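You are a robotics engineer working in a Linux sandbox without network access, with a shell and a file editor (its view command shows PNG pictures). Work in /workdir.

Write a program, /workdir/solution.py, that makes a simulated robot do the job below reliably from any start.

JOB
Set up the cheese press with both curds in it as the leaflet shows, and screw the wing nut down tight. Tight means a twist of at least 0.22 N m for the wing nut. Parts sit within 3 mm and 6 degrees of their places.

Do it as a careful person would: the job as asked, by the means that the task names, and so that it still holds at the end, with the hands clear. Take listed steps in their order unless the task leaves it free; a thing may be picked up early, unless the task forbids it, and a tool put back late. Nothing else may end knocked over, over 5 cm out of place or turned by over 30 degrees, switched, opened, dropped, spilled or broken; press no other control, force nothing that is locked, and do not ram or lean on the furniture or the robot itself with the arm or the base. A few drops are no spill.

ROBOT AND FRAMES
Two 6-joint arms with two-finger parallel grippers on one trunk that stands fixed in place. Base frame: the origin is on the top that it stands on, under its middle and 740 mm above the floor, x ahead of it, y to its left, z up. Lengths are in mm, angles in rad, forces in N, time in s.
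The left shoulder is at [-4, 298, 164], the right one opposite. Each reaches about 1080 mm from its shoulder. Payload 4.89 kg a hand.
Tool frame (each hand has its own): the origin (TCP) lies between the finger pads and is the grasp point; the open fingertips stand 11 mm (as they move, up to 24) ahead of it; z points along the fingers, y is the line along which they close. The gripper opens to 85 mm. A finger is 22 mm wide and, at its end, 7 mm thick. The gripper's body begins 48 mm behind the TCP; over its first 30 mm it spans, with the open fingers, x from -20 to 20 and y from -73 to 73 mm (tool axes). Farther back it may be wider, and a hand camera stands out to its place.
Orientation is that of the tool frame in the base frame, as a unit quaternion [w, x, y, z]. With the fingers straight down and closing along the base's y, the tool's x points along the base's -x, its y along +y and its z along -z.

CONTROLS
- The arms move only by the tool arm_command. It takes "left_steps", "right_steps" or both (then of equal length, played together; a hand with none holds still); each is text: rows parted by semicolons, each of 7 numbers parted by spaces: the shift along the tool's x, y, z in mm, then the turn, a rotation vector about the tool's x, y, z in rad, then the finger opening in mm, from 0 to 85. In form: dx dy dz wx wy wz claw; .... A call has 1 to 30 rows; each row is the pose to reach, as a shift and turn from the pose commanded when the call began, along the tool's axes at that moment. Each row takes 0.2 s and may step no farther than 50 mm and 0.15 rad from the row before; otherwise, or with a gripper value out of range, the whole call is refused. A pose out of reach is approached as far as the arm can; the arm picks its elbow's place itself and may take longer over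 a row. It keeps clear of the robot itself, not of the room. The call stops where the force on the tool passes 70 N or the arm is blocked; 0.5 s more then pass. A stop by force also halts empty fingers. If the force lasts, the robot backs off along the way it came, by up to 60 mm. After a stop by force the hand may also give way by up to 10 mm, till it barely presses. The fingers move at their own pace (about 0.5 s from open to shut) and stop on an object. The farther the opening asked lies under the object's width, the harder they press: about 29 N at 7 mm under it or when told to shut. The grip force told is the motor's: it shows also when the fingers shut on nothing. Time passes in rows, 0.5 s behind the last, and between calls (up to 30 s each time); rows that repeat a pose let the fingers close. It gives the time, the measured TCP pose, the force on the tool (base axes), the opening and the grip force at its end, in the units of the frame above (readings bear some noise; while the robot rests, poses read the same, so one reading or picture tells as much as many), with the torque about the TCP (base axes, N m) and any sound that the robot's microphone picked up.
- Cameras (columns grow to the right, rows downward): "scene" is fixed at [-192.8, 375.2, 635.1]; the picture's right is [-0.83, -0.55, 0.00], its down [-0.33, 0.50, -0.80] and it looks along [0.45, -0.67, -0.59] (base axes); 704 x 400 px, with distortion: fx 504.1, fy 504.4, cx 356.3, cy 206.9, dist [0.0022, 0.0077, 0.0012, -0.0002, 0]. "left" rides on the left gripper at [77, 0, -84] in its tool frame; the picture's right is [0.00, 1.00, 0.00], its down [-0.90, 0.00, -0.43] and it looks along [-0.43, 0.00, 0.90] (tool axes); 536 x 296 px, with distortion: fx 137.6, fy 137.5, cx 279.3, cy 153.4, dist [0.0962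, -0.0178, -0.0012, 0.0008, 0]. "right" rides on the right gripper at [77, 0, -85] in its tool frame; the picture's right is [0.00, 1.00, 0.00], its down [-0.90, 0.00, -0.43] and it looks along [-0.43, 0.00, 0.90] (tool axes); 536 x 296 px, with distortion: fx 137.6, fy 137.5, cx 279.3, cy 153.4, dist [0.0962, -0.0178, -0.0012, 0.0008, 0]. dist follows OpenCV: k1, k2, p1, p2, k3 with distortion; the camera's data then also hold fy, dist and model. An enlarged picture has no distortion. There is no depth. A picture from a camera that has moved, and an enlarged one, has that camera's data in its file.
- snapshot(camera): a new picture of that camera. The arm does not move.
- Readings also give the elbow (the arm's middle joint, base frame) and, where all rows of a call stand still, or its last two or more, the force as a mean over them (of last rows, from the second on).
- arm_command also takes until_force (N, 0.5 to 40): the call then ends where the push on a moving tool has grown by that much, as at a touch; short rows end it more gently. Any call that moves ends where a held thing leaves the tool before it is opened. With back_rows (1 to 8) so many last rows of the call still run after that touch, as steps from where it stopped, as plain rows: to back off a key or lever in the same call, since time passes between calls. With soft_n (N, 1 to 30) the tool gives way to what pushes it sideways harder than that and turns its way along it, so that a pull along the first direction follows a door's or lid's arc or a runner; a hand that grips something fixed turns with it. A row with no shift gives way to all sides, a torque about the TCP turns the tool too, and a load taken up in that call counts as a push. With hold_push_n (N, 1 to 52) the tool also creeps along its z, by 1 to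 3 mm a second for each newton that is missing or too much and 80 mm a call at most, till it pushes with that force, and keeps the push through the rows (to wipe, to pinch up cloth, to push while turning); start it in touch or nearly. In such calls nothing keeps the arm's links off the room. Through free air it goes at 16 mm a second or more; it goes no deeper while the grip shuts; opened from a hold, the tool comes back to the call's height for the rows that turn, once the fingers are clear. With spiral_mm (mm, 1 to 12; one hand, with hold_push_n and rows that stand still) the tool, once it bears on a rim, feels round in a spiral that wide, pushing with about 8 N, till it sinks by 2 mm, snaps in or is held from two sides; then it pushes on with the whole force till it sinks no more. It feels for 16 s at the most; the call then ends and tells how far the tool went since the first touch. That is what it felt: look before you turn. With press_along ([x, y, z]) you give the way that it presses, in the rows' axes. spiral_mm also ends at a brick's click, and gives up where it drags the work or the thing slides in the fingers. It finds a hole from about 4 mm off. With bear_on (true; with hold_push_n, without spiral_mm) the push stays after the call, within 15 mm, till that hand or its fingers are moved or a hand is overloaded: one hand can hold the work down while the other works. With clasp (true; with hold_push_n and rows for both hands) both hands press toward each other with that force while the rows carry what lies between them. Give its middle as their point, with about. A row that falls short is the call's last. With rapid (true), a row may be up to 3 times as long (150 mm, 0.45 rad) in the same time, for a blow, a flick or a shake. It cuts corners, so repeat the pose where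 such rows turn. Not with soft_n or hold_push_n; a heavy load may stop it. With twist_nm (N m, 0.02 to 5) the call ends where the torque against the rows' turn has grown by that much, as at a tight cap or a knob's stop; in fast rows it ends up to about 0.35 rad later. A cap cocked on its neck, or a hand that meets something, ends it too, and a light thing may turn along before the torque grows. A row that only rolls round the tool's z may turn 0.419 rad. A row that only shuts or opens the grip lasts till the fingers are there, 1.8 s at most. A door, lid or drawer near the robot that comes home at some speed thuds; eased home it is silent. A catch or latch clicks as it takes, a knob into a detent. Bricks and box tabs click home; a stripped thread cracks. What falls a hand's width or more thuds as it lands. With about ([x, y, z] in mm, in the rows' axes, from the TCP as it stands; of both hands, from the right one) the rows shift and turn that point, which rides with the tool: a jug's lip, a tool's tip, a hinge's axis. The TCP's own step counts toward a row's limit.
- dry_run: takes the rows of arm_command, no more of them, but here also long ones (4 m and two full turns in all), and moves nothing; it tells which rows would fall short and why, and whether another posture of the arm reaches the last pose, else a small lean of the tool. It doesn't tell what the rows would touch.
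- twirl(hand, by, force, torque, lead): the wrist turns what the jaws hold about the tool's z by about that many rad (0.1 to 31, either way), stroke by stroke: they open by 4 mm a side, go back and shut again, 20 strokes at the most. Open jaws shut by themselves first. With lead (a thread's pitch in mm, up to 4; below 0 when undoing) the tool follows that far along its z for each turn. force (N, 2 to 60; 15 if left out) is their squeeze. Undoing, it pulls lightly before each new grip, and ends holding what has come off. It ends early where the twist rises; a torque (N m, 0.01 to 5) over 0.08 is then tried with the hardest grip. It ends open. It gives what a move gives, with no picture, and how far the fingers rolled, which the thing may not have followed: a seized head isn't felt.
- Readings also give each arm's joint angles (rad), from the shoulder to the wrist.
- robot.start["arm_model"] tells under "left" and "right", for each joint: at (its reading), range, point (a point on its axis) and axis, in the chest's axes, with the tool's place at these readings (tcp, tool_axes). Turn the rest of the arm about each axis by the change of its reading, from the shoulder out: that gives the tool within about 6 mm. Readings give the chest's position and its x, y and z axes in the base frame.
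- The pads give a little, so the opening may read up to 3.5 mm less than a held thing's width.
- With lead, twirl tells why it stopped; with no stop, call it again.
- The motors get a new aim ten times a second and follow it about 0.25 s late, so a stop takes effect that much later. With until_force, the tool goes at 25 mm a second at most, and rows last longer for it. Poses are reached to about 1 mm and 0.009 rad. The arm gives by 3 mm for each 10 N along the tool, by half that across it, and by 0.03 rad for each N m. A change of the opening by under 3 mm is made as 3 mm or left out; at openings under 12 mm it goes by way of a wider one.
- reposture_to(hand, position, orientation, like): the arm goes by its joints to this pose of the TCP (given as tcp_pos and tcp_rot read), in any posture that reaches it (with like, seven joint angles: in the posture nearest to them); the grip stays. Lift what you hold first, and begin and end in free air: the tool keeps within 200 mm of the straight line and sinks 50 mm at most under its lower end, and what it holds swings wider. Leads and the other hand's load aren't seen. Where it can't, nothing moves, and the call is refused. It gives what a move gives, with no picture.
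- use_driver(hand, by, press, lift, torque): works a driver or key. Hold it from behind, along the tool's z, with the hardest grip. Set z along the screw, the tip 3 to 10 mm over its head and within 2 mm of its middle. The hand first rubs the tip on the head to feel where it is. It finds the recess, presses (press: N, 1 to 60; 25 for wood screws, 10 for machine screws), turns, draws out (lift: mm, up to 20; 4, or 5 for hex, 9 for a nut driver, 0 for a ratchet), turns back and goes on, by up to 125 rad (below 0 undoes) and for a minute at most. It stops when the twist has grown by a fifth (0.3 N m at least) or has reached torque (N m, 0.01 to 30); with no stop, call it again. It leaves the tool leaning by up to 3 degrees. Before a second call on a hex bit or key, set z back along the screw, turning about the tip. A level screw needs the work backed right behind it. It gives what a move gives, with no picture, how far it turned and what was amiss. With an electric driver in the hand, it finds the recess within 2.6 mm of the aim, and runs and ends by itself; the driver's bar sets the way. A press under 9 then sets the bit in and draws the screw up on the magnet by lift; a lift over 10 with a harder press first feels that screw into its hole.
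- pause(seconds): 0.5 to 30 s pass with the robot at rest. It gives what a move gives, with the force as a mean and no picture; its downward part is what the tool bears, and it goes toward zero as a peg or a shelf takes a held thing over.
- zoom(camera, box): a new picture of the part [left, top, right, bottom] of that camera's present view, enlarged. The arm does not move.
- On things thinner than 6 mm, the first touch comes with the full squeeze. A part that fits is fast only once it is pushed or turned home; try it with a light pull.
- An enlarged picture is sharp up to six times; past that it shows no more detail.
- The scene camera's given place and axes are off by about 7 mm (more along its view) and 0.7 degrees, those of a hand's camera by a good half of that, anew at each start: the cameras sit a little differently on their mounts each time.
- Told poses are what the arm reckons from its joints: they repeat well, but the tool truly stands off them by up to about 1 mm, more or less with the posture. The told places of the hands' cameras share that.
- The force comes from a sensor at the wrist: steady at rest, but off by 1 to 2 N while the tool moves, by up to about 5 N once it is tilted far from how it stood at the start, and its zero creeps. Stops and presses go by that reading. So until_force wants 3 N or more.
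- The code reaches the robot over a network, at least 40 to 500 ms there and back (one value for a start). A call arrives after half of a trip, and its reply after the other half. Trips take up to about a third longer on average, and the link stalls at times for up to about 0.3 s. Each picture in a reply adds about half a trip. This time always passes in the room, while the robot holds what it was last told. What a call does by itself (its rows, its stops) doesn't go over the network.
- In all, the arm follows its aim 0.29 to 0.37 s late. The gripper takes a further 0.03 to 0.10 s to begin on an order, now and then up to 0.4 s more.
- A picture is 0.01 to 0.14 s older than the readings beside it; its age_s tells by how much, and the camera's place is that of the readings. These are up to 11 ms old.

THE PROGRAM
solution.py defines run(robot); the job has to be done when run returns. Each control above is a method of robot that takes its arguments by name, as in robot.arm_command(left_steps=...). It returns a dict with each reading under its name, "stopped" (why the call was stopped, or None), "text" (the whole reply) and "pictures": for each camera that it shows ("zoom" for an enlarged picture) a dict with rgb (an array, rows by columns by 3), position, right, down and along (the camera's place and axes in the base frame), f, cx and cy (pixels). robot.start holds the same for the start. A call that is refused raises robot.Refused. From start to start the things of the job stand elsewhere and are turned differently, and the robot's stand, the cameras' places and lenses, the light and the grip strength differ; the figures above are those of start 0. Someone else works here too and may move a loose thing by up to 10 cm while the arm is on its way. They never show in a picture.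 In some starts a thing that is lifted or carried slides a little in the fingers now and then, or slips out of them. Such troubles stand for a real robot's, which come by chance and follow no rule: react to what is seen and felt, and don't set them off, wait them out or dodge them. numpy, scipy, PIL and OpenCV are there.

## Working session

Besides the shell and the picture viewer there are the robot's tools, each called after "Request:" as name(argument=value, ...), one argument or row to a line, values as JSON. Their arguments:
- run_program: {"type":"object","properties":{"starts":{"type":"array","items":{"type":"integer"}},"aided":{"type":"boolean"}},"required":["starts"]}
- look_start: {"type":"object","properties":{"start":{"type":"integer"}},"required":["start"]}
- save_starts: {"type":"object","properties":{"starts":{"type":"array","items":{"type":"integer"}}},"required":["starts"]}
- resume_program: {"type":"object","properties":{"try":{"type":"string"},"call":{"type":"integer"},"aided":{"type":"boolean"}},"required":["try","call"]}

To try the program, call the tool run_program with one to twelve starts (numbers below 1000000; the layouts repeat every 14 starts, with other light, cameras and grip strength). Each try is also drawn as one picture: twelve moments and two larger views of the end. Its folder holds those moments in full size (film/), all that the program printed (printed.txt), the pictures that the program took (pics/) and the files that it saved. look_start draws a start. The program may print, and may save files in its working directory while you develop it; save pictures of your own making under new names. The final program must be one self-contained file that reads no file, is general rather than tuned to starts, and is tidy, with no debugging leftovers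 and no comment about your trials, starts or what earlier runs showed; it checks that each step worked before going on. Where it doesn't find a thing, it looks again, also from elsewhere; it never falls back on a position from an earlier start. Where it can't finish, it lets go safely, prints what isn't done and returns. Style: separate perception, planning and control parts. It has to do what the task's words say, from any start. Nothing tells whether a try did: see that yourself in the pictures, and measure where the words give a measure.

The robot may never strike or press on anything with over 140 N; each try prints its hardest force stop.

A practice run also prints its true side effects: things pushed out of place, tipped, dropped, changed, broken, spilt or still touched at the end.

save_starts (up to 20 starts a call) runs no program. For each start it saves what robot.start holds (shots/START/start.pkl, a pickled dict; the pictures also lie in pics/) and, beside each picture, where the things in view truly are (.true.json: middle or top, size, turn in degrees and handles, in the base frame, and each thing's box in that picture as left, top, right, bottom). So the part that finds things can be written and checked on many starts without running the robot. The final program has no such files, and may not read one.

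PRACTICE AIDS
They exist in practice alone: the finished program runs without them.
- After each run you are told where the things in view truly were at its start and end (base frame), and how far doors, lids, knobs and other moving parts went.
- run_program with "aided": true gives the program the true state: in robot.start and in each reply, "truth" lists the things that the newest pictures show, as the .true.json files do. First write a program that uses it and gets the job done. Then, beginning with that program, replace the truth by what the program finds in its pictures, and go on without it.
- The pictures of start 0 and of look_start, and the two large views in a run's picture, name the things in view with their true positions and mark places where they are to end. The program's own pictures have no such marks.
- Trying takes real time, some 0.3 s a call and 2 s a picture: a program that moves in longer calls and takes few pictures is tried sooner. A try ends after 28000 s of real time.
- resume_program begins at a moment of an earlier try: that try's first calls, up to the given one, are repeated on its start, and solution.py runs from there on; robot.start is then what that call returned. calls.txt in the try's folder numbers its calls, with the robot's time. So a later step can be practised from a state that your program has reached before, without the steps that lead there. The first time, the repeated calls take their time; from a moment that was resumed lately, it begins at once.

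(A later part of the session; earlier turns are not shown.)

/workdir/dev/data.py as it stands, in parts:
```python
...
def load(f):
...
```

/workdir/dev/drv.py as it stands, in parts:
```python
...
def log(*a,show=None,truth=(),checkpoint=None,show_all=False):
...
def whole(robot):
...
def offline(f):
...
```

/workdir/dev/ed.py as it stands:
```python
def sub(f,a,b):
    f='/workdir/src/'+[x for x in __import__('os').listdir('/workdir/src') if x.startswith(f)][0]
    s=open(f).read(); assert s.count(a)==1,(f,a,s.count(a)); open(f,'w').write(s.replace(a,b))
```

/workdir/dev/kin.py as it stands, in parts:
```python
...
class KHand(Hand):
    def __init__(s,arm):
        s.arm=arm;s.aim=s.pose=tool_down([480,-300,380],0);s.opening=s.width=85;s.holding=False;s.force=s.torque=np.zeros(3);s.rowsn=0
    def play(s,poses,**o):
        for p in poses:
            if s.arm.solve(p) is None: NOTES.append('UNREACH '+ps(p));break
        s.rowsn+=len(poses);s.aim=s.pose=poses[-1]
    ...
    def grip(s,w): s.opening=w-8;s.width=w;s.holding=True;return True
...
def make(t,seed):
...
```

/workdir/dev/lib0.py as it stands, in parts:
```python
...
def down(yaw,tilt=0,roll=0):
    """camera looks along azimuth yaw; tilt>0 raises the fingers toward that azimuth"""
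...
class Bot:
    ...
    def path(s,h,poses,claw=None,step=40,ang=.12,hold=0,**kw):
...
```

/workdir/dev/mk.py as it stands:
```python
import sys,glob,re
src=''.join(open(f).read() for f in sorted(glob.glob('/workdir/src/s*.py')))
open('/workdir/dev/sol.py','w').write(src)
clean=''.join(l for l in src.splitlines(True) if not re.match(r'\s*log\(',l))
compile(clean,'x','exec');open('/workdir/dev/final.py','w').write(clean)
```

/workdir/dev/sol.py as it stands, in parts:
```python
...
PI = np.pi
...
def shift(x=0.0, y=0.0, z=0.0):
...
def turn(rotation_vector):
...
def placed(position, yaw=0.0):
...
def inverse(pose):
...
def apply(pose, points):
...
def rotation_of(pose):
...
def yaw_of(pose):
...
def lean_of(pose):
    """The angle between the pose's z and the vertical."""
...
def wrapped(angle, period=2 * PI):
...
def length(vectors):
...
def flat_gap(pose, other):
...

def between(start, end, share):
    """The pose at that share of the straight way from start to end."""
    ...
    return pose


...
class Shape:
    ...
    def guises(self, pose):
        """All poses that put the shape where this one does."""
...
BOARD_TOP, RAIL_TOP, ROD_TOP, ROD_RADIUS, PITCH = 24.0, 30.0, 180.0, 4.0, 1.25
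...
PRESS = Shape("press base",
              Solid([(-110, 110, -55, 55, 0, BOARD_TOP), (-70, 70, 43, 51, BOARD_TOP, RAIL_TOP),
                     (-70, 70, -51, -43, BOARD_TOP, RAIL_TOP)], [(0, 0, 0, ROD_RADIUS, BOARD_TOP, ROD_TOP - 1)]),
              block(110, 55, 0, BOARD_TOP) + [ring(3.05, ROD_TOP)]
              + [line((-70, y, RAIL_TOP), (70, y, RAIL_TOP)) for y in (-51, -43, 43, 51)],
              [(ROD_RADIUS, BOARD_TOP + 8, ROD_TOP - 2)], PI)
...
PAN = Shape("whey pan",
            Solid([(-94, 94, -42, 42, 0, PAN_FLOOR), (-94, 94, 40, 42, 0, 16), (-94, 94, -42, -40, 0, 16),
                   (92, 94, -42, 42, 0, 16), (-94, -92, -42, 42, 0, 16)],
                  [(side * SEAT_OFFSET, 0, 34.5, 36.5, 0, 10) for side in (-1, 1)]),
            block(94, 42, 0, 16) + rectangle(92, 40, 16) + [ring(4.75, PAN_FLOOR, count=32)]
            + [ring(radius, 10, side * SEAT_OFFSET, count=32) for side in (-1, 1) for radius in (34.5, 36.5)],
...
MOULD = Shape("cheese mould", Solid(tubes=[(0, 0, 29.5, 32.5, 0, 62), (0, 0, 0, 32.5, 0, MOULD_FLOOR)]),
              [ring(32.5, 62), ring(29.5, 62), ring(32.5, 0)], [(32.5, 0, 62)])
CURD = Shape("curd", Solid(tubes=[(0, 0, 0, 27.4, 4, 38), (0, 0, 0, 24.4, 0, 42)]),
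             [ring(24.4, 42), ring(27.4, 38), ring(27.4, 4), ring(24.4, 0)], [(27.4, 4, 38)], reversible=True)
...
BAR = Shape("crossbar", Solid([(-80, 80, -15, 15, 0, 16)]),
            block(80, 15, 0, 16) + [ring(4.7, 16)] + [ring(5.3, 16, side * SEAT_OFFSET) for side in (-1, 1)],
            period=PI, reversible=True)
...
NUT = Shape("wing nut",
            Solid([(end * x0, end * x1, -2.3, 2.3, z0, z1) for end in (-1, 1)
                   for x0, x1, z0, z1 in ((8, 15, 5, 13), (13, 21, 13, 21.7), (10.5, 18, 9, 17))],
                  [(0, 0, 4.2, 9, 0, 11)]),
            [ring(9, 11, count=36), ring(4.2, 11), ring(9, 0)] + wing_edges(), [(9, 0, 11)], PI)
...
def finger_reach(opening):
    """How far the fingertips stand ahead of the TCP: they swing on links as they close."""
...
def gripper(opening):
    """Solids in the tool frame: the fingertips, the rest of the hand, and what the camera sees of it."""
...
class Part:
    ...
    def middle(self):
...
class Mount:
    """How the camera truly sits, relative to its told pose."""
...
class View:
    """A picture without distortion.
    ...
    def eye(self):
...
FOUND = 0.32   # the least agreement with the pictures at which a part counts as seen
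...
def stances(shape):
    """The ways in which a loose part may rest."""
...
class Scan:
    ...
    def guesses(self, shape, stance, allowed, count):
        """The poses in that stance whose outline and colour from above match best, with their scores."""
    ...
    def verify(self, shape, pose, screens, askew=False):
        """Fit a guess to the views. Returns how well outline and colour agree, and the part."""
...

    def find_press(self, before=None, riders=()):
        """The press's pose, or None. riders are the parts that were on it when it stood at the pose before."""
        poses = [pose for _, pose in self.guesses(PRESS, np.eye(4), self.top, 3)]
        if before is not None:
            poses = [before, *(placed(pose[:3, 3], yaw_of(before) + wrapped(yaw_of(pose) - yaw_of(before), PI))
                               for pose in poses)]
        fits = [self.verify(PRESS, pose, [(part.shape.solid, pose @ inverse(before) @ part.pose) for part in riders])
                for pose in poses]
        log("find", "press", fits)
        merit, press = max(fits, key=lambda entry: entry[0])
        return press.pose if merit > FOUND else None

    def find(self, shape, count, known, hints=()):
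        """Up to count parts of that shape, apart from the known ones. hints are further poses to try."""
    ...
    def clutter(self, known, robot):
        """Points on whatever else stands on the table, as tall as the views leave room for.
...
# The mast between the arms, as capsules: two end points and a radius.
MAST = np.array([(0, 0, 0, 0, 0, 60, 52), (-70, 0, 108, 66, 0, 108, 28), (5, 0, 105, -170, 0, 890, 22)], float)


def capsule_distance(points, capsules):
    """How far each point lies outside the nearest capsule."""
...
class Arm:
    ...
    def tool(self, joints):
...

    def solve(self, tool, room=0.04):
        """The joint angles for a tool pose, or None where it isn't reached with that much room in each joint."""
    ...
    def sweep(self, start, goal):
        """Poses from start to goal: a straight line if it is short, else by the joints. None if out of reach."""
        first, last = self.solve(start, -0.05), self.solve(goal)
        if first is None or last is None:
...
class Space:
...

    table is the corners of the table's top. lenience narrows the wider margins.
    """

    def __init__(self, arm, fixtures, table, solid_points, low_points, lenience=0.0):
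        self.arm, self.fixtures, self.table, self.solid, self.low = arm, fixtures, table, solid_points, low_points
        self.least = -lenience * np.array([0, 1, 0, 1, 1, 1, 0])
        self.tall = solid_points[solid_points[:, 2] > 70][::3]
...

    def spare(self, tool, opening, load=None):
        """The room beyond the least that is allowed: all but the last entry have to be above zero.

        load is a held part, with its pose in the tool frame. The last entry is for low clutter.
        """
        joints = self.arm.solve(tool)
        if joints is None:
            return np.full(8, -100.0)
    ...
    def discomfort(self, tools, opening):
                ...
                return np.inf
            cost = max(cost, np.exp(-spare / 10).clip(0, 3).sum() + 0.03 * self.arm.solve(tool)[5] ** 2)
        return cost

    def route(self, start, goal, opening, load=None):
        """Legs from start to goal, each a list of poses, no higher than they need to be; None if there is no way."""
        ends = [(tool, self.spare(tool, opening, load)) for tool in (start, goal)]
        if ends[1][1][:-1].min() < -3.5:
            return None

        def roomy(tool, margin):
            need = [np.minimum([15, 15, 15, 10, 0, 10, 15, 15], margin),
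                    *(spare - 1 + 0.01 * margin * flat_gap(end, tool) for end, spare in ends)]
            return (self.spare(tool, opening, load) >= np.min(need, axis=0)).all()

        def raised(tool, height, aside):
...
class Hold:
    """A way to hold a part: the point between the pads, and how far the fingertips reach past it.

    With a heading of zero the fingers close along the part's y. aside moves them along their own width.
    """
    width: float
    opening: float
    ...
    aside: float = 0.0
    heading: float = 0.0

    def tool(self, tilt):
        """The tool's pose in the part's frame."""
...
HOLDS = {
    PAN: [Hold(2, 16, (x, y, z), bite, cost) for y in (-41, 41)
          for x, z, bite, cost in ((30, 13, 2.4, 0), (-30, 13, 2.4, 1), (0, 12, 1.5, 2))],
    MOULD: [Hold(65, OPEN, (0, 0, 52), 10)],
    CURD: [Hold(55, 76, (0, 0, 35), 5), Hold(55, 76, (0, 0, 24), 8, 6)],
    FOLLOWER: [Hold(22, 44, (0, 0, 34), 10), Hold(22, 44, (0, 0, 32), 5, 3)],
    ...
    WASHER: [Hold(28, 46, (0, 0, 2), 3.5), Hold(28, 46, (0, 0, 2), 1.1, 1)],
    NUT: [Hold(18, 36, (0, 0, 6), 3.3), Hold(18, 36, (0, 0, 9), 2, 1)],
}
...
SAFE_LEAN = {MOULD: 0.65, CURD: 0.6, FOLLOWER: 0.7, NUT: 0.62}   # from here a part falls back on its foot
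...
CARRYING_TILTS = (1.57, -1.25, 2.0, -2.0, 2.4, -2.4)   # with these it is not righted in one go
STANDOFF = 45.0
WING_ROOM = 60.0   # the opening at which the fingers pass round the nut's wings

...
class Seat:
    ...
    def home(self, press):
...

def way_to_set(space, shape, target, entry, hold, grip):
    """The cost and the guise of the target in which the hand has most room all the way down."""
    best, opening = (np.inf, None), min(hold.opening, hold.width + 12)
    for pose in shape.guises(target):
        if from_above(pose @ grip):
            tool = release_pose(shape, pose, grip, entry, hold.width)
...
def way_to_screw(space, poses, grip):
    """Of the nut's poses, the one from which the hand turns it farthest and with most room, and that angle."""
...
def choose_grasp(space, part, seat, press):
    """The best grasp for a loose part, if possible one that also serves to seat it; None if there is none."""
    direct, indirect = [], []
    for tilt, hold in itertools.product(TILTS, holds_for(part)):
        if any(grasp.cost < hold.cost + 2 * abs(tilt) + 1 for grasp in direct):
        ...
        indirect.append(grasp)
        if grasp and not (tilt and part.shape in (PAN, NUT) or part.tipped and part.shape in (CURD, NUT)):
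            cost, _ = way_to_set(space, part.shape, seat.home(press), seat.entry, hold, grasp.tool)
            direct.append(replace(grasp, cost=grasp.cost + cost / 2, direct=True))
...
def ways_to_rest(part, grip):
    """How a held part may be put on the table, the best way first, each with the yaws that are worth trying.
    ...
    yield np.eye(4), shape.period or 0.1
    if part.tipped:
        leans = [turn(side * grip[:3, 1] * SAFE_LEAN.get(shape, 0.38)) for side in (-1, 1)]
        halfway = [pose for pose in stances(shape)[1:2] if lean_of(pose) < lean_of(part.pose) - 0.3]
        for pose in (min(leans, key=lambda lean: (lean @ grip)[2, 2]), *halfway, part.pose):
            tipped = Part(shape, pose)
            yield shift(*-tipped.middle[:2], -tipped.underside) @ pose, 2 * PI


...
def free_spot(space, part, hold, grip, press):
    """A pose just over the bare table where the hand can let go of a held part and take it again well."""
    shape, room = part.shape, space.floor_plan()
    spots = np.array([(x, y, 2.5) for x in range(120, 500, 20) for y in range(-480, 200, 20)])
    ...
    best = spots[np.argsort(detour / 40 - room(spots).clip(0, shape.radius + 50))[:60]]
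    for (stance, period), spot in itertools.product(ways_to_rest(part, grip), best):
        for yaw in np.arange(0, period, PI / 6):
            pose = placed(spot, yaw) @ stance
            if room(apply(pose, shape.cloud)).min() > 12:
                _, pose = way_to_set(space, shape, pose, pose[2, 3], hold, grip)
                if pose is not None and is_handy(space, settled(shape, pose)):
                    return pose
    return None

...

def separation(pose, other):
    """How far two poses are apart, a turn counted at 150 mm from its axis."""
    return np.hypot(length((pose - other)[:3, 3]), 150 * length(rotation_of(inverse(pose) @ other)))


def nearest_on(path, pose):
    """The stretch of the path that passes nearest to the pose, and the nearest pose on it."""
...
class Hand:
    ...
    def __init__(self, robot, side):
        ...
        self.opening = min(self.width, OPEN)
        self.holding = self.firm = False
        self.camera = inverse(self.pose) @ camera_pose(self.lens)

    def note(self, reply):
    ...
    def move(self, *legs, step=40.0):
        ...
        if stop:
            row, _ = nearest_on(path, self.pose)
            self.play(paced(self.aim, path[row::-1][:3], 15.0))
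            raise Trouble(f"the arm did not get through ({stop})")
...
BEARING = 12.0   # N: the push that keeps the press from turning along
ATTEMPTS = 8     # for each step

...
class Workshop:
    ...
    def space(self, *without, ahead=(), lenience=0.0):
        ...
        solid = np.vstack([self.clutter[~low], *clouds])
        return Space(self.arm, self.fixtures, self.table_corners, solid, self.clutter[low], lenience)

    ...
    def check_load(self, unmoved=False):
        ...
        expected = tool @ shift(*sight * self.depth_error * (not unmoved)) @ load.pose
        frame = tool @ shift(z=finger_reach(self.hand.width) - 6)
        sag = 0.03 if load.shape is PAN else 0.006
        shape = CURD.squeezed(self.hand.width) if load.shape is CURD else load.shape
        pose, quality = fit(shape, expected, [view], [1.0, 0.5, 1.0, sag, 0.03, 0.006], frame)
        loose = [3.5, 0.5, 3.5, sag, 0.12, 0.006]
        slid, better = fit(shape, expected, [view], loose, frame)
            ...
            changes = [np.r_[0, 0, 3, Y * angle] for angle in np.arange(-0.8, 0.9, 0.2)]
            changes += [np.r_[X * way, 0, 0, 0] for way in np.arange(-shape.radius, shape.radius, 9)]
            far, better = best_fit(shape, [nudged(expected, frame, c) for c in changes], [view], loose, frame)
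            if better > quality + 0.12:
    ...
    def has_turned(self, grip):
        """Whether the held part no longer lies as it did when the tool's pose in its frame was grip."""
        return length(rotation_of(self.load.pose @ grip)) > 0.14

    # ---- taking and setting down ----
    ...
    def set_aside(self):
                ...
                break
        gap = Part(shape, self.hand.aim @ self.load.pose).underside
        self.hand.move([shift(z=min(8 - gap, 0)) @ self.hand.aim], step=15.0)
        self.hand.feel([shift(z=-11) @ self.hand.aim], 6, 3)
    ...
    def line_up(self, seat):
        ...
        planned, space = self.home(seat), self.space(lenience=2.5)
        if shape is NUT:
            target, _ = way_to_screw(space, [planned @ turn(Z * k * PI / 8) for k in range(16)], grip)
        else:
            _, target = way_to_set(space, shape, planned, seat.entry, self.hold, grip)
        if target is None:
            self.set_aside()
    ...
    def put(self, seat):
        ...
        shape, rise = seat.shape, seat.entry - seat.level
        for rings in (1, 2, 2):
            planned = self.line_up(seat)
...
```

```bash
cd /workdir/dev; cat > w3.py <<'E'
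import glob,re,collections,numpy as np
Q=collections.defaultdict(list)
for d in sorted(glob.glob('../runs/03[0-8]_*')):
    try: L=open(d+'/log.txt').read().split('\n')
    except Exception: continue
    prev=0;last=''
    for l in L:
        m=re.match(r'\[#(\d+)\] refit .* (\S+)$',l)
        if m and not 'rod' in l: pass
        m=re.match(r'\[#(\d+)\] load (.*?) \[(.*?)\] \[(.*?)\] (\S+) (\S+) (\S+)',l)
        if m:
            q=float(m[6]);rot=np.array(m[4].split(),float);sh=np.array(m[3].split(),float)
            if last.find('slid')>0 or np.linalg.norm(rot)>4 and m[2]!='whey pan' or np.linalg.norm(sh)>3.5:
                if '038_start85' not in d or int(m[1])<420: print(d[-11:],m[1],m[2],sh.round(),rot.round(),'q',q,'prev',prev)
            elif '038_start85' not in d: Q[m[2]].append(q)
            prev=q
        last=l
for k,v in Q.items(): print(k,len(v),np.percentile(v,[0,2,10,50,90]).round(2))
E
python3 w3.py
```

```text
031_start71 53 whey pan [0. 0. 3.] [ 2. -1.  0.] q 0.65 prev 0.67
031_start71 60 whey pan [-0. -0.  2.] [3. 1. 0.] q 0.65 prev 0.65
031_start73 86 whey pan [0. 0. 2.] [ 2. -0.  0.] q 0.69 prev 0.72
031_start73 93 whey pan [-1. -0.  3.] [ 3. -1.  0.] q 0.69 prev 0.69
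031_start74 53 whey pan [ 0. -1.  3.] [-3. -0. -1.] q 0.65 prev 0.69
031_start74 69 whey pan [-1. -0.  4.] [-2. -2. -0.] q 0.66 prev 0.7
031_start75 53 whey pan [0. 1. 4.] [ 5. -1.  0.] q 0.64 prev 0.68
031_start75 60 whey pan [0. 1. 3.] [ 3. -0. -0.] q 0.66 prev 0.64
031_start76 53 whey pan [ 0. -1.  4.] [-4. -1. -0.] q 0.73 prev 0.72
031_start77 53 whey pan [-1.  0.  4.] [-3. -1. -0.] q 0.7 prev 0.71
031_start77 296 curd [ 6. -1. -1.] [-0. -2.  0.] q 0.52 prev 0.82
031_start77 303 curd [21.  0. 12.] [ 0. -4. -0.] q 0.57 prev 0.52
031_start77 389 curd [ 0.  0. -8.] [0. 0. 0.] q 0.72 prev 0.7
031_start77 532 curd [ 0.  0. -9.] [0. 0. 0.] q 0.73 prev 0.69
031_start78 53 whey pan [0. 1. 5.] [ 4. -2.  0.] q 0.63 prev 0.66
031_start78 171 curd [-18.  -0.   5.] [  0. -59.   0.] q 0.6 prev 0.54
031_start78 211 curd [ 3.  0. 16.] [ 0.  4. -0.] q 0.67 prev 0.6
031_start78 264 curd [-11.  -0.   3.] [  0. -33.  -0.] q 0.66 prev 0.62
031_start78 307 curd [-10.  -0.   4.] [  0. -34.  -0.] q 0.63 prev 0.63
031_start78 350 curd [-10.  -0.   3.] [  0. -36.   0.] q 0.68 prev 0.58
031_start78 393 curd [-10.  -0.   4.] [ -0. -35.  -0.] q 0.69 prev 0.63
031_start80 94 whey pan [ 0. -0.  2.] [-3. -0. -0.] q 0.73 prev 0.74
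031_start80 707 curd [ 1. -0.  6.] [-0.  1.  0.] q 0.58 prev 0.59
031_start81 53 whey pan [ 0. -1.  4.] [-4. -1. -0.] q 0.68 prev 0.71
031_start81 168 curd [-8. -0. 11.] [ -0. -11.   0.] q 0.74 prev 0.8
031_start82 69 whey pan [0. 1. 4.] [ 4. -1.  0.] q 0.67 prev 0.68
/032_start2 154 wing nut [2. 0. 2.] [-7.  2.  0.] q 0.6 prev 0.68
/032_start2 288 wing nut [2. 0. 2.] [ 8. -3.  0.] q 0.59 prev 0.6
/032_start5 55 curd [2. 0. 1.] [ -0. -10.   0.] q 0.71 prev 0.76
/032_start5 103 curd [2. 0. 8.] [ -0. -28.   0.] q 0.7 prev 0.72
/032_start5 149 curd [1. 0. 4.] [ -0. -17.  -0.] q 0.69 prev 0.78
/032_start5 187 curd [ 1. -0.  1.] [ 0. -3. -0.] q 0.72 prev 0.78
/032_start5 234 curd [ 1.  0. 10.] [  0. -38.  -0.] q 0.64 prev 0.73
/034_start3 53 cheese mould [-2. -0. -1.] [ 0. -6. -0.] q 0.71 prev 0.66
/034_start5 55 curd [1. 0. 1.] [ -0. -10.   0.] q 0.7 prev 0.75
/037_start3 251 curd [-1. -0.  1.] [ 0.  8. -0.] q 0.55 prev 0.64
/037_start5 55 curd [2. 0. 1.] [ -0. -16.   0.] q 0.67 prev 0.76
038_start85 53 whey pan [-0. -1.  3.] [-4. -0. -0.] q 0.72 prev 0.76
038_start85 340 wing nut [-6.  1.  1.] [-0. 34. -0.] q 0.45 prev 0.67
038_start85 414 wing nut [-26.   0.  -9.] [-0. -5.  0.] q 0.61 prev 0.35
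038_start86 53 whey pan [0. 1. 2.] [3. 0. 0.] q 0.71 prev 0.77
038_start87 86 whey pan [0. 1. 3.] [ 3. -1.  0.] q 0.58 prev 0.66
038_start87 93 whey pan [-0.  0.  5.] [ 4. -1.  1.] q 0.58 prev 0.58
038_start87 379 spring [ 0.  0. -0.] [ 0. -2. -0.] q 0.63 prev 0.63
038_start87 472 wing nut [-1. -1. -7.] [ 0. -6.  0.] q 0.27 prev 0.61
038_start88 53 whey pan [ 0. -1.  3.] [-3. -0. -1.] q 0.6 prev 0.67
038_start89 274 crossbar [0. 0. 5.] [-0.  1.  0.] q 0.76 prev 0.87
038_start90 137 curd [28. -0.  6.] [0. 2. 0.] q 0.62 prev 0.7
038_start90 197 curd [28.  0.  5.] [ 0.  2. -0.] q 0.62 prev 0.73
038_start91 53 whey pan [ 0. -1.  4.] [-5. -1. -0.] q 0.73 prev 0.75
038_start91 60 whey pan [-0. -1.  3.] [-3. -0.  0.] q 0.75 prev 0.73
038_start91 167 curd [-0.  0.  5.] [ 0. -1.  0.] q 0.69 prev 0.77
038_start91 286 follower [ 4. -0.  5.] [0. 0. 0.] q 0.62 prev 0.57
038_start92 53 whey pan [1. 2. 6.] [ 8. -0. -0.] q 0.59 prev 0.68
038_start92 93 whey pan [0. 1. 5.] [ 6. -1.  0.] q 0.61 prev 0.68
038_start92 100 whey pan [-1.  3. 12.] [ 8.  0. -0.] q 0.58 prev 0.61
038_start93 53 whey pan [-0.  1.  5.] [ 4. -1.  0.] q 0.69 prev 0.7
038_start94 53 whey pan [-0. -1.  4.] [-4. -0. -0.] q 0.76 prev 0.8
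038_start94 61 whey pan [-0.  0.  3.] [-2. -2. -0.] q 0.69 prev 0.76
038_start94 284 spring [-1. -0. -0.] [-0. -3. -0.] q 0.81 prev 0.73
038_start95 67 whey pan [ 0. -1.  4.] [-4. -2.  0.] q 0.61 prev 0.63
038_start96 69 whey pan [-0.  0.  3.] [ 3. -0.  0.] q 0.67 prev 0.69
whey pan 53 [0.56 0.61 0.64 0.68 0.74]
cheese mould 163 [0.47 0.52 0.62 0.71 0.75]
curd 249 [0.52 0.59 0.62 0.71 0.78]
follower 148 [0.43 0.45 0.5  0.6  0.74]
crossbar 58 [0.7  0.73 0.76 0.86 0.9 ]
spring 74 [0.56 0.57 0.6  0.66 0.74]
washer 67 [0.57 0.61 0.67 0.77 0.82]
wing nut 138 [0.54 0.56 0.6  0.68 0.78]
```

```bash
cd /workdir/dev; cp -r ../src src_038; cat > e40.py <<'E'
from ed import sub
# 1: routes
sub('s2b','''    table is the corners of the table's top. lenience narrows the wider margins.
    """

    def __init__(self, arm, fixtures, table, solid_points, low_points, lenience=0.0):
        self.arm, self.fixtures, self.table, self.solid, self.low = arm, fixtures, table, solid_points, low_points
''','''    table is the corners of the table's top, and balks are tool poses that the arm has failed to reach.
    lenience narrows the wider margins.
    """

    def __init__(self, arm, fixtures, table, solid_points, low_points, balks, lenience=0.0):
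        self.arm, self.fixtures, self.table, self.solid, self.low = arm, fixtures, table, solid_points, low_points
        self.balks = balks
''')
sub('s2b','''    def spare(self, tool, opening, load=None):
        """The room beyond the least that is allowed: all but the last entry have to be above zero.

        load is a held part, with its pose in the tool frame. The last entry is for low clutter.
        """
        joints = self.arm.solve(tool)
''','''    def spare(self, tool, opening, load=None, joint_room=JOINT_ROOM):
        """The room beyond the least that is allowed: all but the last entry have to be above zero.

        load is a held part, with its pose in the tool frame. The last entry is for low clutter.
        """
        joints = self.arm.solve(tool, joint_room)
''')
sub('s2b','''            cost = max(cost, np.exp(-spare / 10).clip(0, 3).sum() + 0.03 * self.arm.solve(tool)[5] ** 2)
''','''            shunned = sum(4 * np.exp(-(separation(tool, balk) / 100) ** 2) for balk in self.balks)
            cost = max(cost, np.exp(-spare / 10).clip(0, 3).sum() + 0.03 * self.arm.solve(tool)[5] ** 2 + shunned)
''')
sub('s2b','''        ends = [(tool, self.spare(tool, opening, load)) for tool in (start, goal)]
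        if ends[1][1][:-1].min() < -3.5:
            return None

        def roomy(tool, margin):
            need = [np.minimum([15, 15, 15, 10, 0, 10, 15, 15], margin),
                    *(spare - 1 + 0.01 * margin * flat_gap(end, tool) for end, spare in ends)]
            return (self.spare(tool, opening, load) >= np.min(need, axis=0)).all()
''','''        ends = [(tool, self.spare(tool, opening, load, -JOINT_ROOM)) for tool in (start, goal)]
        if ends[1][1][:-1].min() < -3.5 or self.arm.solve(start, -JOINT_ROOM) is None:
            return None

        def roomy(tool, margin):
            """Whether there is the margin, or close to one of the ends at least the room that there is at that end."""
            needs = [np.minimum([15, 15, 15, 10, 0, 10, 15, 15], margin)]
            for end, spare in ends:
                gap = flat_gap(end, tool)
                needs.append(np.maximum(spare + 0.01 * margin * gap, np.minimum(spare + 0.15 * gap, 0)) - 1)
            return (self.spare(tool, opening, load, -JOINT_ROOM) >= np.min(needs, axis=0)).all()
''')
sub('s2a','''def capsule_distance(''','''def capsule_distance(''')
sub('s2a','''(5, 0, 105, -170, 0, 890, 22)], float)
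''','''(5, 0, 105, -170, 0, 890, 22)], float)
JOINT_ROOM = 0.06   # a planned pose keeps this far from each joint's limit
''')
sub('s2a','def solve(self, tool, room=0.04):','def solve(self, tool, room=JOINT_ROOM):')
sub('s2a','first, last = self.solve(start, -0.05), self.solve(goal)','first, last = self.solve(start, -JOINT_ROOM), self.solve(goal, 0.0)')
sub('s3','''def separation(pose, other):
    """How far two poses are apart, a turn counted at 150 mm from its axis."""
    return np.hypot(length((pose - other)[:3, 3]), 150 * length(rotation_of(inverse(pose) @ other)))


''','')
sub('s0','''def between(start''','''def separation(pose, other):
    """How far two poses are apart, a turn counted at 150 mm from its axis."""
    return np.hypot(length((pose - other)[:3, 3]), 150 * length(rotation_of(inverse(pose) @ other)))


def between(start''')
sub('s3','''        self.holding = self.firm = False
        self.camera''','''        self.holding = self.firm = False
        self.balks = []   # the goals of moves that did not get through
        self.camera''')
sub('s3','''            row, _ = nearest_on(path, self.pose)
''','''            self.balks.append(path[-1])
            row, _ = nearest_on(path, self.pose)
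''')
sub('s4','self.table_corners, solid, self.clutter[low], lenience)','self.table_corners, solid, self.clutter[low], self.hand.balks, lenience)')
sub('s4','ATTEMPTS = 8     # for each step','ATTEMPTS = 14    # for each step')
# 3, 4: finding the press again
sub('s1b','''    def find_press(self, before=None, riders=()):
        """The press's pose, or None. riders are the parts that were on it when it stood at the pose before."""
        poses = [pose for _, pose in self.guesses(PRESS, np.eye(4), self.top, 3)]
        if before is not None:
            poses = [before, *(placed(pose[:3, 3], yaw_of(before) + wrapped(yaw_of(pose) - yaw_of(before), PI))
                               for pose in poses)]
        fits = [self.verify(PRESS, pose, [(part.shape.solid, pose @ inverse(before) @ part.pose) for part in riders])
                for pose in poses]
        log("find", "press", fits)
        merit, press = max(fits, key=lambda entry: entry[0])
        return press.pose if merit > FOUND else None
''','''    def verify_press(self, pose, riders):
        """As verify, for the base with parts on it, whose poses count from its own. The large ones vouch for it."""
        def loaded(base):
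            return [Part(part.shape, base @ part.pose) for part in riders]

        merit, press = self.verify(PRESS, pose, [part.screen for part in loaded(pose)])
        parts = [press, *loaded(press.pose)]
        merits = [self.verify(part.shape, part.pose, [other.screen for other in parts if other is not part])[0]
                  for part in parts if part.shape in (PAN, MOULD, BAR)]
        return max(merit, np.mean([merit, *merits])), press

    def find_press(self, before=None, built=()):
        """The press's pose, or None. built are the parts that were on it when it stood at the pose before."""
        poses, loads = [pose for _, pose in self.guesses(PRESS, np.eye(4), self.top, 3)], [[]]
        if before is not None:
            poses = [before, *(placed(pose[:3, 3], yaw_of(before) + wrapped(yaw_of(pose) - yaw_of(before), PI))
                               for pose in poses if flat_gap(pose, before) < 250)]
            riders = [Part(part.shape, inverse(before) @ part.pose) for part in built]
            loads = [riders] if riders else [[], [Part(PAN, shift(z=BOARD_TOP))]]
        fits = [self.verify_press(pose, riders) for pose in poses for riders in loads]
        log("find", "press", fits)
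        merit, press = max(fits, key=lambda entry: entry[0])
        return press.pose if merit > self.least else None
''')
# 2: pan
sub('s2b','''    PAN: [Hold(2, 16, (x, y, z), bite, cost) for y in (-41, 41)
          for x, z, bite, cost in ((30, 13, 2.4, 0), (-30, 13, 2.4, 1), (0, 12, 1.5, 2))],
''','''    PAN: [Hold(2, 15, (x, y, z), 2.4, cost) for y in (-41, 41)
          for x, z, cost in ((13.6, 12.4, 0), (-13.6, 12.4, 0), (30, 13, 3), (-30, 13, 4))],
''')
sub('s2b','''        if grasp and not (tilt and part.shape in (PAN, NUT) or part.tipped and part.shape in (CURD, NUT)):
''','''        if grasp and not (abs(tilt) > STEEPEST.get(part.shape, PI) or part.tipped and part.shape in (CURD, NUT)):
''')
sub('s2b','''STANDOFF = 45.0
''','''STEEPEST = {PAN: 0.25, NUT: 0.45}                      # these parts are not seated by a hand that tilts more
STANDOFF = 45.0
''')
# 5, 6: nut
sub('s2b','''    With a heading of zero the fingers close along the part's y. aside moves them along their own width.
''','''    With a heading of zero the fingers close along the part's y. aside moves them along their own width.
    roll is how far the part is apt to turn about its own axis between the pads.
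''')
sub('s2b','''    heading: float = 0.0
''','''    heading: float = 0.0
    roll: float = 0.006
''')
sub('s2b','NUT: [Hold(18, 36, (0, 0, 6), 3.3), Hold(18, 36, (0, 0, 9), 2, 1)],','NUT: [Hold(18, 36, (0, 0, 6), 3.3, roll=0.15), Hold(18, 36, (0, 0, 9), 2, 1, roll=0.15)],')
sub('s4','''        frame = tool @ shift(z=finger_reach(self.hand.width) - 6)
''','''        slant = wrapped(np.arctan2(load.pose[0, 2], load.pose[2, 2]), PI / 2)
        frame = tool @ shift(z=finger_reach(self.hand.width) - 6) @ turn(Y * slant)
''')
sub('s4','loose = [3.5, 0.5, 3.5, sag, 0.12, 0.006]','loose = [3.5, 0.5, 3.5, sag, 0.12, self.hold.roll]')
sub('s4','''            changes += [np.r_[X * way, 0, 0, 0] for way in np.arange(-shape.radius, shape.radius, 9)]
''','''            steps = int(max(shape.radius / 9 - 3, 1))
            changes += [np.r_[X * 9 * step, 0, 0, 0] for step in range(-steps, steps + 1)]
            changes += [np.r_[0, 0, 0, Z * side * 2.5 * self.hold.roll] for side in (-1, 1)]
''')
sub('s4','''        return length(rotation_of(self.load.pose @ grip)) > 0.14
''','''        return lean_of(grip @ self.load.pose) > 0.14
''')
sub('s4','''        """Whether the held part no longer lies as it did when the tool's pose in its frame was grip."""''','''        """Whether the held part has tilted since the tool's pose in its frame was grip."""''')
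sub('s4','''        if shape is NUT:
            target, _ = way_to_screw(space, [planned @ turn(Z * k * PI / 8) for k in range(16)], grip)
        else:
            _, target = way_to_set(space, shape, planned, seat.entry, self.hold, grip)
''','''        _, target = way_to_set(space, shape, planned, seat.entry, self.hold, grip, shape is NUT)
''')
sub('s2b','''def way_to_set(space, shape, target, entry, hold, grip):
    """The cost and the guise of the target in which the hand has most room all the way down."""
    best, opening = (np.inf, None), min(hold.opening, hold.width + 12)
    for pose in shape.guises(target):
''','''def way_to_set(space, shape, target, entry, hold, grip, any_yaw=False):
    """The cost and the guise of the target in which the hand has most room all the way down."""
    best, opening = (np.inf, None), min(hold.opening, hold.width + 12)
    for pose in [target @ turn(Z * k * PI / 8) for k in range(16)] if any_yaw else shape.guises(target):
''')
sub('s2b','way_to_set(space, part.shape, seat.home(press), seat.entry, hold, grasp.tool)','way_to_set(space, shape, seat.home(press), seat.entry, hold, grasp.tool, shape is NUT)')
sub('s2b','''    direct, indirect = [], []
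''','''    shape, direct, indirect = part.shape, [], []
''')
sub('s2b','STEEPEST.get(part.shape, PI) or part.tipped and part.shape in (CURD, NUT)','STEEPEST.get(shape, PI) or part.tipped and shape in (CURD, NUT)')
sub('s4','for rings in (1, 2, 2):','for rings in (1, 2):')
sub('s2b','''    if part.tipped:
        leans = [turn(side * grip[:3, 1] * SAFE_LEAN.get(shape, 0.38)) for side in (-1, 1)]
        halfway = [pose for pose in stances(shape)[1:2] if lean_of(pose) < lean_of(part.pose) - 0.3]
        for pose in (min(leans, key=lambda lean: (lean @ grip)[2, 2]), *halfway, part.pose):
            tipped = Part(shape, pose)
            yield shift(*-tipped.middle[:2], -tipped.underside) @ pose, 2 * PI
''','''    slant = min(SAFE_LEAN.get(shape, 0.38), PI - lean_of(grip))
    leans = [turn(side * grip[:3, 1] * slant) for side in (-1, 1)]
    halfway = [pose for pose in stances(shape)[1:2] if lean_of(pose) < lean_of(part.pose) - 0.3]
    for pose in (min(leans, key=lambda lean: (lean @ grip)[2, 2]), *halfway, part.pose):
        tipped = Part(shape, pose)
        yield shift(*-tipped.middle[:2], -tipped.underside) @ pose, 2 * PI
''')
sub('s2b','''    """A pose just over the bare table where the hand can let go of a held part and take it again well."""
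''','''    """A pose just over the bare table where the hand can let go of a held part, if possible to take it again well."""
''')
sub('s2b','''    for (stance, period), spot in itertools.product(ways_to_rest(part, grip), best):
        for yaw in np.arange(0, period, PI / 6):
            pose = placed(spot, yaw) @ stance
            if room(apply(pose, shape.cloud)).min() > 12:
                _, pose = way_to_set(space, shape, pose, pose[2, 3], hold, grip)
                if pose is not None and is_handy(space, settled(shape, pose)):
                    return pose
''','''    for picky, (stance, period), spot in itertools.product((True, False), ways_to_rest(part, grip), best):
        drop = max(-apply(stance @ grip, gripper(round(hold.width))[0].corners)[:, 2].min() - 1, 0)
        for yaw in np.arange(0, period, PI / 6):
            pose = placed(spot + drop * Z, yaw) @ stance
            if room(apply(pose, shape.cloud)).min() > 12 and (drop < 3 or not picky):
                _, pose = way_to_set(space, shape, pose, pose[2, 3], hold, grip)
                if pose is not None and (not picky or is_handy(space, settled(shape, pose))):
                    return pose
''')
sub('s4','''        gap = Part(shape, self.hand.aim @ self.load.pose).underside
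''','''        tips = apply(self.hand.aim, gripper(round(self.hand.width))[0].corners)
        gap = min(Part(shape, self.hand.aim @ self.load.pose).underside, tips[:, 2].min())
''')
E
python3 e40.py && python3 mk.py && sed -i 's/s.holding=False;s.force/s.holding=False;s.balks=[];s.force/; s/if s.arm.solve(p) is None/if s.arm.solve(p,0) is None/' kin.py && export OMP_NUM_THREADS=1 && (timeout 560 python3 kin.py 0 28 29 30 31 32 33 34 > k1.txt 2>&1 & timeout 560 python3 kin.py 0 35 36 38 40 41 9 11 > k2.txt 2>&1; wait); cat k1.txt k2.txt | cut -c1-250
```

```text
layout 0 tag 28 seed 0 ok cpu 51 rows 1512 | skim
layout 1 tag 29 seed 0 ok cpu 49 rows 1533 | 
layout 2 tag 30 seed 0 ok cpu 50 rows 1553 | skim
layout 3 tag 31 seed 0 ok cpu 64 rows 1503 | sweep 2.75
layout 4 tag 32 seed 0 ok cpu 54 rows 1505 | sweep 2.75
layout 5 tag 33 seed 0 ok cpu 51 rows 1469 | sweep 2.75
layout 6 tag 34 seed 0 ok cpu 138 rows 1480 | sweep 2.75
layout 7 tag 35 seed 0 ok cpu 53 rows 1595 | 
layout 8 tag 36 seed 0 ok cpu 57 rows 1514 | skim ; aside [ 280.  -260.     2.5] 0.00 ; sweep 2.75
layout 10 tag 38 seed 0 ok cpu 52 rows 1555 | skim ; sweep 2.75
layout 12 tag 40 seed 0 ok cpu 74 rows 1539 | aside spring False True ; aside [260.  -20.    2.5] 0.00 ; sweep 2.75
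layout 13 tag 41 seed 0 ok cpu 47 rows 1557 | skim ; sweep 2.75
layout 9 tag 9 seed 0 ok cpu 44 rows 1415 | sweep 2.75
layout 11 tag 11 seed 0 ok cpu 47 rows 1443 | 
```

```bash
cd /workdir/dev; cat > w4.py <<'E'
from kin import *
for t in '28 29 30 31 32 33 34 35 36 38 40 41 9 11'.split():
    w=make(t,0);out=[]
    for seat in (LEAFLET[0],LEAFLET[-1]):
        p=[p for p in w.loose if p.shape is seat.shape][0];t0=time.time()
        g=choose_grasp(w.space(p,ahead=seats_before(seat.shape)),p,seat,w.press.pose)
        out.append('%s %s tilt %.0f cost %.1f %s %.1fs'%(p.shape.name,g.hold.point,np.degrees(np.arcsin(g.tool[0,2])),g.cost,g.direct,time.time()-t0) if g else 'None')
    print(int(t)%14,*out,sep=' | ')
import cProfile,pstats
w=make('34',0)
def go():
    for seat in LEAFLET:
        t0=time.time();w.fit_part(seat);print(seat.shape.name,round(time.time()-t0,1))
go()
E
OMP_NUM_THREADS=1 python3 w4.py
```

```text
0 | whey pan (13.6, 41, 12.4) tilt -14 cost 2.4 True 1.1s | wing nut (0, 0, 9) tilt 14 cost 3.0 False 1.5s
1 | whey pan (13.6, -41, 12.4) tilt -14 cost 2.4 True 1.0s | wing nut (0, 0, 9) tilt 14 cost 3.6 False 1.0s
2 | whey pan (13.6, 41, 12.4) tilt -14 cost 2.4 True 0.8s | wing nut (0, 0, 6) tilt -14 cost 1.7 False 1.6s
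3 | whey pan (13.6, 41, 12.4) tilt -14 cost 2.5 True 0.7s | wing nut (0, 0, 9) tilt -14 cost 3.4 False 0.7s
4 | whey pan (-13.6, -41, 12.4) tilt 14 cost 3.2 True 0.5s | wing nut (0, 0, 9) tilt 26 cost 3.3 False 0.8s
5 | whey pan (13.6, 41, 12.4) tilt -14 cost 2.4 True 0.9s | wing nut (0, 0, 9) tilt 26 cost 3.5 False 0.5s
6 | whey pan (13.6, 41, 12.4) tilt -14 cost 2.9 True 1.0s | wing nut (0, 0, 9) tilt -14 cost 3.0 False 0.6s
7 | whey pan (13.6, -41, 12.4) tilt -14 cost 2.7 True 1.0s | wing nut (0, 0, 9) tilt 14 cost 3.0 False 0.8s
8 | whey pan (13.6, 41, 12.4) tilt -14 cost 2.4 True 0.9s | wing nut (0, 0, 9) tilt -37 cost 6.0 False 0.2s
10 | whey pan (13.6, 41, 12.4) tilt -14 cost 2.4 True 0.9s | wing nut (0, 0, 9) tilt 26 cost 3.6 False 0.4s
12 | whey pan (13.6, 41, 12.4) tilt -14 cost 2.3 True 0.8s | wing nut (0, 0, 9) tilt -14 cost 3.0 False 0.6s
13 | whey pan (13.6, 41, 12.4) tilt -14 cost 2.4 True 0.8s | wing nut (0, 0, 6) tilt 0 cost 2.2 False 1.8s
9 | whey pan (13.6, 41, 12.4) tilt -14 cost 2.4 True 0.9s | wing nut (0, 0, 6) tilt 0 cost 1.0 False 1.5s
11 | whey pan (13.6, -41, 12.4) tilt -14 cost 2.4 True 1.1s | wing nut (0, 0, 6) tilt 0 cost 1.5 False 1.7s
whey pan 10.9
cheese mould 12.4
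cheese mould 13.2
curd 10.5
curd 10.7
follower 11.9
follower 14.4
crossbar 12.8
spring 19.1
washer 3.1
wing nut 2.8
```

```bash
cd /workdir/dev; cat > w5.py <<'E'
from drv import *
sol.log=lambda *a,**k: print(*map(fmt,a))
d='../runs/038_start85/'
def rd(f):
    k,name,pose,err,vs=pickle.load(open(d+f,'rb'));p,scr,width=vs[0];return pose,View(p,Mount(err),[(gripper(round(width))[2],scr[0])]),scr[0],width
p0,v0,t0,w0=rd('v337_load_nut.pkl');p1,v1,t1,w1=rd('v340_load_nut.pkl')
w=offline(d+'state_340_trouble.pkl');w.hold=HOLDS[NUT][1];w.load=Part(NUT,inverse(t0)@p0,.67);w.hand.pose=t1;w.hand.width=w1
w.look=lambda *a,**k:v1
w.check_load()
cv2.imwrite('out.png',np.hstack([cv2.resize(overlay(v,[(NUT,p)],[]),(804,444)) for v,p in((v0,p0),(v1,t1@w.load.pose))]))
E
python3 w5.py; cat > ../solution.py <<'E'
import sys; sys.path.insert(0,'/workdir/dev')
import drv, sol
def run(robot):
    keep=sol.Workshop.fit_part
    def fit_part(w,seat):
        if seat.shape is not sol.PAN: raise robot.Refused('enough')
        return keep(w,seat)
    sol.Workshop.fit_part=fit_part
    drv.whole(robot)
E
```

```text
slid [-0.32 -0.02  0.89] [-0.01 -0.29  7.17] 0.67
load wing nut [-0.27 -0.02  0.87] [-0.01 -0.29  7.17] 0.16 0.67 0.67
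```

View /workdir/dev/out.png

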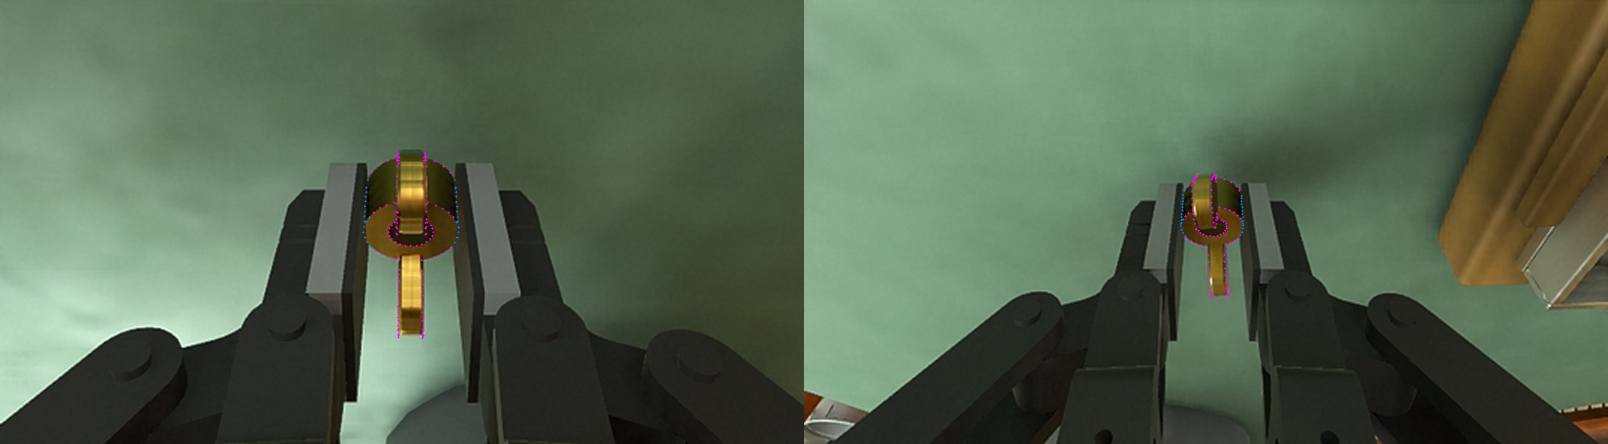

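Request:
run_program(
  starts=[92,87,74],
  aided=true,
)

```text
start 92: the program ran to its end; ended at 186 s after 71 calls; force stops 0; side effects: none; picture: runs/039_start92/film.png
truly, at the start (base frame, mm): press base middle [402.0, -209.0, 90.0], turned -84.0 degrees; whey pan middle [136.0, -180.0, 8.0], turned -10.0 degrees; cheese mould middle [103.0, 34.0, 31.0], turned -14.0 degrees; curd middle [362.0, 97.0, 21.0], turned -103.0 degrees; follower middle [169.0, -304.0, 27.0], turned -88.0 degrees; cheese mould middle [248.0, -12.0, 31.0], turned 22.0 degrees; curd middle [275.0, 106.0, 21.0], turned -6.0 degrees; follower middle [259.0, -352.0, 27.0], turned 54.0 degrees; crossbar middle [392.0, -448.0, 8.0], turned -160.0 degrees; spring middle [449.0, -56.0, 23.0], turned 68.0 degrees; washer middle [439.0, -365.0, 22.0], turned -92.0 degrees; wing nut middle [195.0, -475.0, 11.0], turned -12.0 degrees; cheese pressing frame leaflet middle [605.0, -252.0, 133.0], turned -89.0 degrees; airlock middle [423.0, 215.0, 43.0], turned -90.0 degrees; peg block middle [413.0, -363.0, 13.0], turned -2.0 degrees; airlock middle [368.0, 215.0, 43.0], turned -90.0 degrees
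truly, at the end (base frame, mm): press base middle [402.0, -209.0, 90.0], turned -84.0 degrees; whey pan middle [402.0, -209.0, 32.0], turned 96.0 degrees; cheese mould middle [103.0, 34.0, 31.0], turned -14.0 degrees; curd middle [362.0, 97.0, 21.0], turned -103.0 degrees; follower middle [169.0, -304.0, 27.0], turned -88.0 degrees; cheese mould middle [248.0, -12.0, 31.0], turned 22.0 degrees; curd middle [275.0, 106.0, 21.0], turned -6.0 degrees; follower middle [259.0, -352.0, 27.0], turned 54.0 degrees; crossbar middle [392.0, -448.0, 8.0], turned -160.0 degrees; spring middle [449.0, -56.0, 23.0], turned 68.0 degrees; washer middle [439.0, -365.0, 22.0], turned -92.0 degrees; wing nut middle [195.0, -475.0, 11.0], turned -12.0 degrees; curd slate middle [404.0, -21.0, 4.0], turned -92.0 degrees; peg block middle [413.0, -363.0, 13.0], turned -2.0 degrees; cheese pressing frame leaflet middle [605.0, -252.0, 133.0], turned -89.0 degrees
Stopped: enough. Not done: putting the cheese mould on, putting the cheese mould on, putting the curd on, putting the curd on, putting the follower on, putting the follower on, putting the crossbar on, putting the spring on, putting the washer on, putting the wing nut on, tightening the wing nut.

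start 87: the program ran to its end; ended at 1277 s after 465 calls; force stops 0; side effects: none; picture: runs/039_start87/film.png
truly, at the start (base frame, mm): press base middle [340.0, -196.0, 90.0], turned -96.0 degrees; whey pan middle [142.0, -195.0, 8.0], turned 13.0 degrees; curd middle [339.0, 80.0, 25.0], turned -91.0 degrees; follower middle [186.0, -377.0, 27.0], turned 155.0 degrees; cheese mould middle [239.0, 106.0, 31.0], turned 41.0 degrees; curd middle [462.0, -5.0, 29.0], turned 152.0 degrees; follower middle [307.0, -373.0, 27.0], turned -178.0 degrees; crossbar middle [403.0, -451.0, 8.0], turned 9.0 degrees; spring middle [479.0, -143.0, 15.0], turned 25.0 degrees; washer middle [463.0, -367.0, 22.0], turned -78.0 degrees; wing nut middle [449.0, -271.0, 11.0], turned -4.0 degrees; cheese pressing frame leaflet middle [612.0, -237.0, 133.0], turned -90.0 degrees; peg block middle [438.0, -372.0, 13.0], turned 12.0 degrees; airlock middle [423.0, 215.0, 43.0], turned -90.0 degrees; airlock middle [368.0, 215.0, 43.0], turned -90.0 degrees; curd slate middle [394.0, 12.0, 4.0], turned -97.0 degrees
truly, at the end (base frame, mm): press base middle [340.0, -196.0, 90.0], turned -96.0 degrees; whey pan middle [142.0, -195.0, 8.0], turned 13.0 degrees; cheese mould middle [133.0, -48.0, 31.0], turned 24.0 degrees; curd middle [339.0, 80.0, 25.0], turned -91.0 degrees; follower middle [186.0, -377.0, 27.0], turned 155.0 degrees; cheese mould middle [239.0, 106.0, 31.0], turned 41.0 degrees; curd middle [462.0, -5.0, 29.0], turned 152.0 degrees; follower middle [307.0, -373.0, 27.0], turned -178.0 degrees; crossbar middle [403.0, -451.0, 8.0], turned 9.0 degrees; spring middle [479.0, -143.0, 15.0], turned 25.0 degrees; washer middle [463.0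, -367.0, 22.0], turned -78.0 degrees; wing nut middle [449.0, -271.0, 11.0], turned -4.0 degrees; cheese pressing frame leaflet middle [612.0, -237.0, 133.0], turned -90.0 degrees; curd slate middle [394.0, 12.0, 4.0], turned -97.0 degrees; peg block middle [438.0, -372.0, 13.0], turned 12.0 degrees; tumbler middle [550.0, 890.0, 68.0], turned -90.0 degrees
Trouble: the rod is not where it was.
[#35] trouble
Trouble: the rod is not where it was.
[#68] trouble
Trouble: the rod is not where it was.
[#101] trouble
Trouble: the rod is not where it was.
[#134] trouble
Trouble: the rod is not where it was.
[#167] trouble
Trouble: the rod is not where it was.
[#200] trouble
Trouble: the rod is not where it was.
[#233] trouble
Trouble: the rod is not where it was.
[#266] trouble
Trouble: the rod is not where it was.
[#299] trouble
Trouble: the rod is not where it was.
[#332] trouble
Trouble: the rod is not where it was.
[#365] trouble
Trouble: the rod is not where it was.
[#398] trouble
Trouble: the rod is not where it was.
[#431] trouble
Trouble: the rod is not where it was.
[#464] trouble
Stopped: too many attempts went wrong. Not done: putting the whey pan on, putting the cheese mould on, putting the cheese mould on, putting the curd on, putting the curd on, putting the follower on, putting the follower on, putting the crossbar on, putting the spring on, putting the washer on, putting the wing nut on, tightening the wing nut.

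start 74: the program ran to its end; ended at 169 s after 72 calls; force stops 0; side effects: none; picture: runs/039_start74/film.png
truly, at the start (base frame, mm): press base middle [399.0, -382.0, 90.0], turned -86.0 degrees; whey pan middle [235.0, -421.0, 8.0], turned -89.0 degrees; cheese mould middle [120.0, -281.0, 31.0], turned -58.0 degrees; curd middle [247.0, -201.0, 21.0], turned -117.0 degrees; follower middle [193.0, -566.0, 27.0], turned -95.0 degrees; cheese mould middle [334.0, -92.0, 31.0], turned -92.0 degrees; curd middle [445.0, -105.0, 21.0], turned 88.0 degrees; follower middle [317.0, -565.0, 27.0], turned 11.0 degrees; crossbar middle [367.0, -665.0, 8.0], turned -11.0 degrees; spring middle [398.0, -606.0, 15.0], turned 41.0 degrees; washer middle [448.0, -561.0, 22.0], turned -96.0 degrees; wing nut middle [110.0, -579.0, 11.0], turned -91.0 degrees; airlock middle [368.0, 15.0, 43.0], turned -90.0 degrees; airlock middle [423.0, 15.0, 43.0], turned -90.0 degrees; airlock middle [313.0, 15.0, 43.0], turned -90.0 degrees; airlock stand middle [368.0, 15.0, 15.0], turned -90.0 degrees
truly, at the end (base frame, mm): press base middle [399.0, -382.0, 90.0], turned -86.0 degrees; whey pan middle [399.0, -381.0, 32.0], turned 94.0 degrees; cheese mould middle [120.0, -281.0, 31.0], turned -58.0 degrees; curd middle [247.0, -201.0, 21.0], turned -117.0 degrees; follower middle [193.0, -566.0, 27.0], turned -95.0 degrees; cheese mould middle [334.0, -92.0, 31.0], turned -92.0 degrees; curd middle [445.0, -105.0, 21.0], turned 88.0 degrees; follower middle [317.0, -565.0, 27.0], turned 11.0 degrees; crossbar middle [367.0, -665.0, 8.0], turned -11.0 degrees; spring middle [398.0, -606.0, 15.0], turned 41.0 degrees; washer middle [448.0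, -561.0, 22.0], turned -96.0 degrees; wing nut middle [110.0, -579.0, 11.0], turned -91.0 degrees; cheese pressing frame leaflet middle [612.0, -437.0, 133.0], turned -90.0 degrees; curd slate middle [398.0, -207.0, 4.0], turned -90.0 degrees; peg block middle [422.0, -558.0, 13.0], turned -6.0 degrees
Stopped: enough. Not done: putting the cheese mould on, putting the cheese mould on, putting the curd on, putting the curd on, putting the follower on, putting the follower on, putting the crossbar on, putting the spring on, putting the washer on, putting the wing nut on, tightening the wing nut.
```

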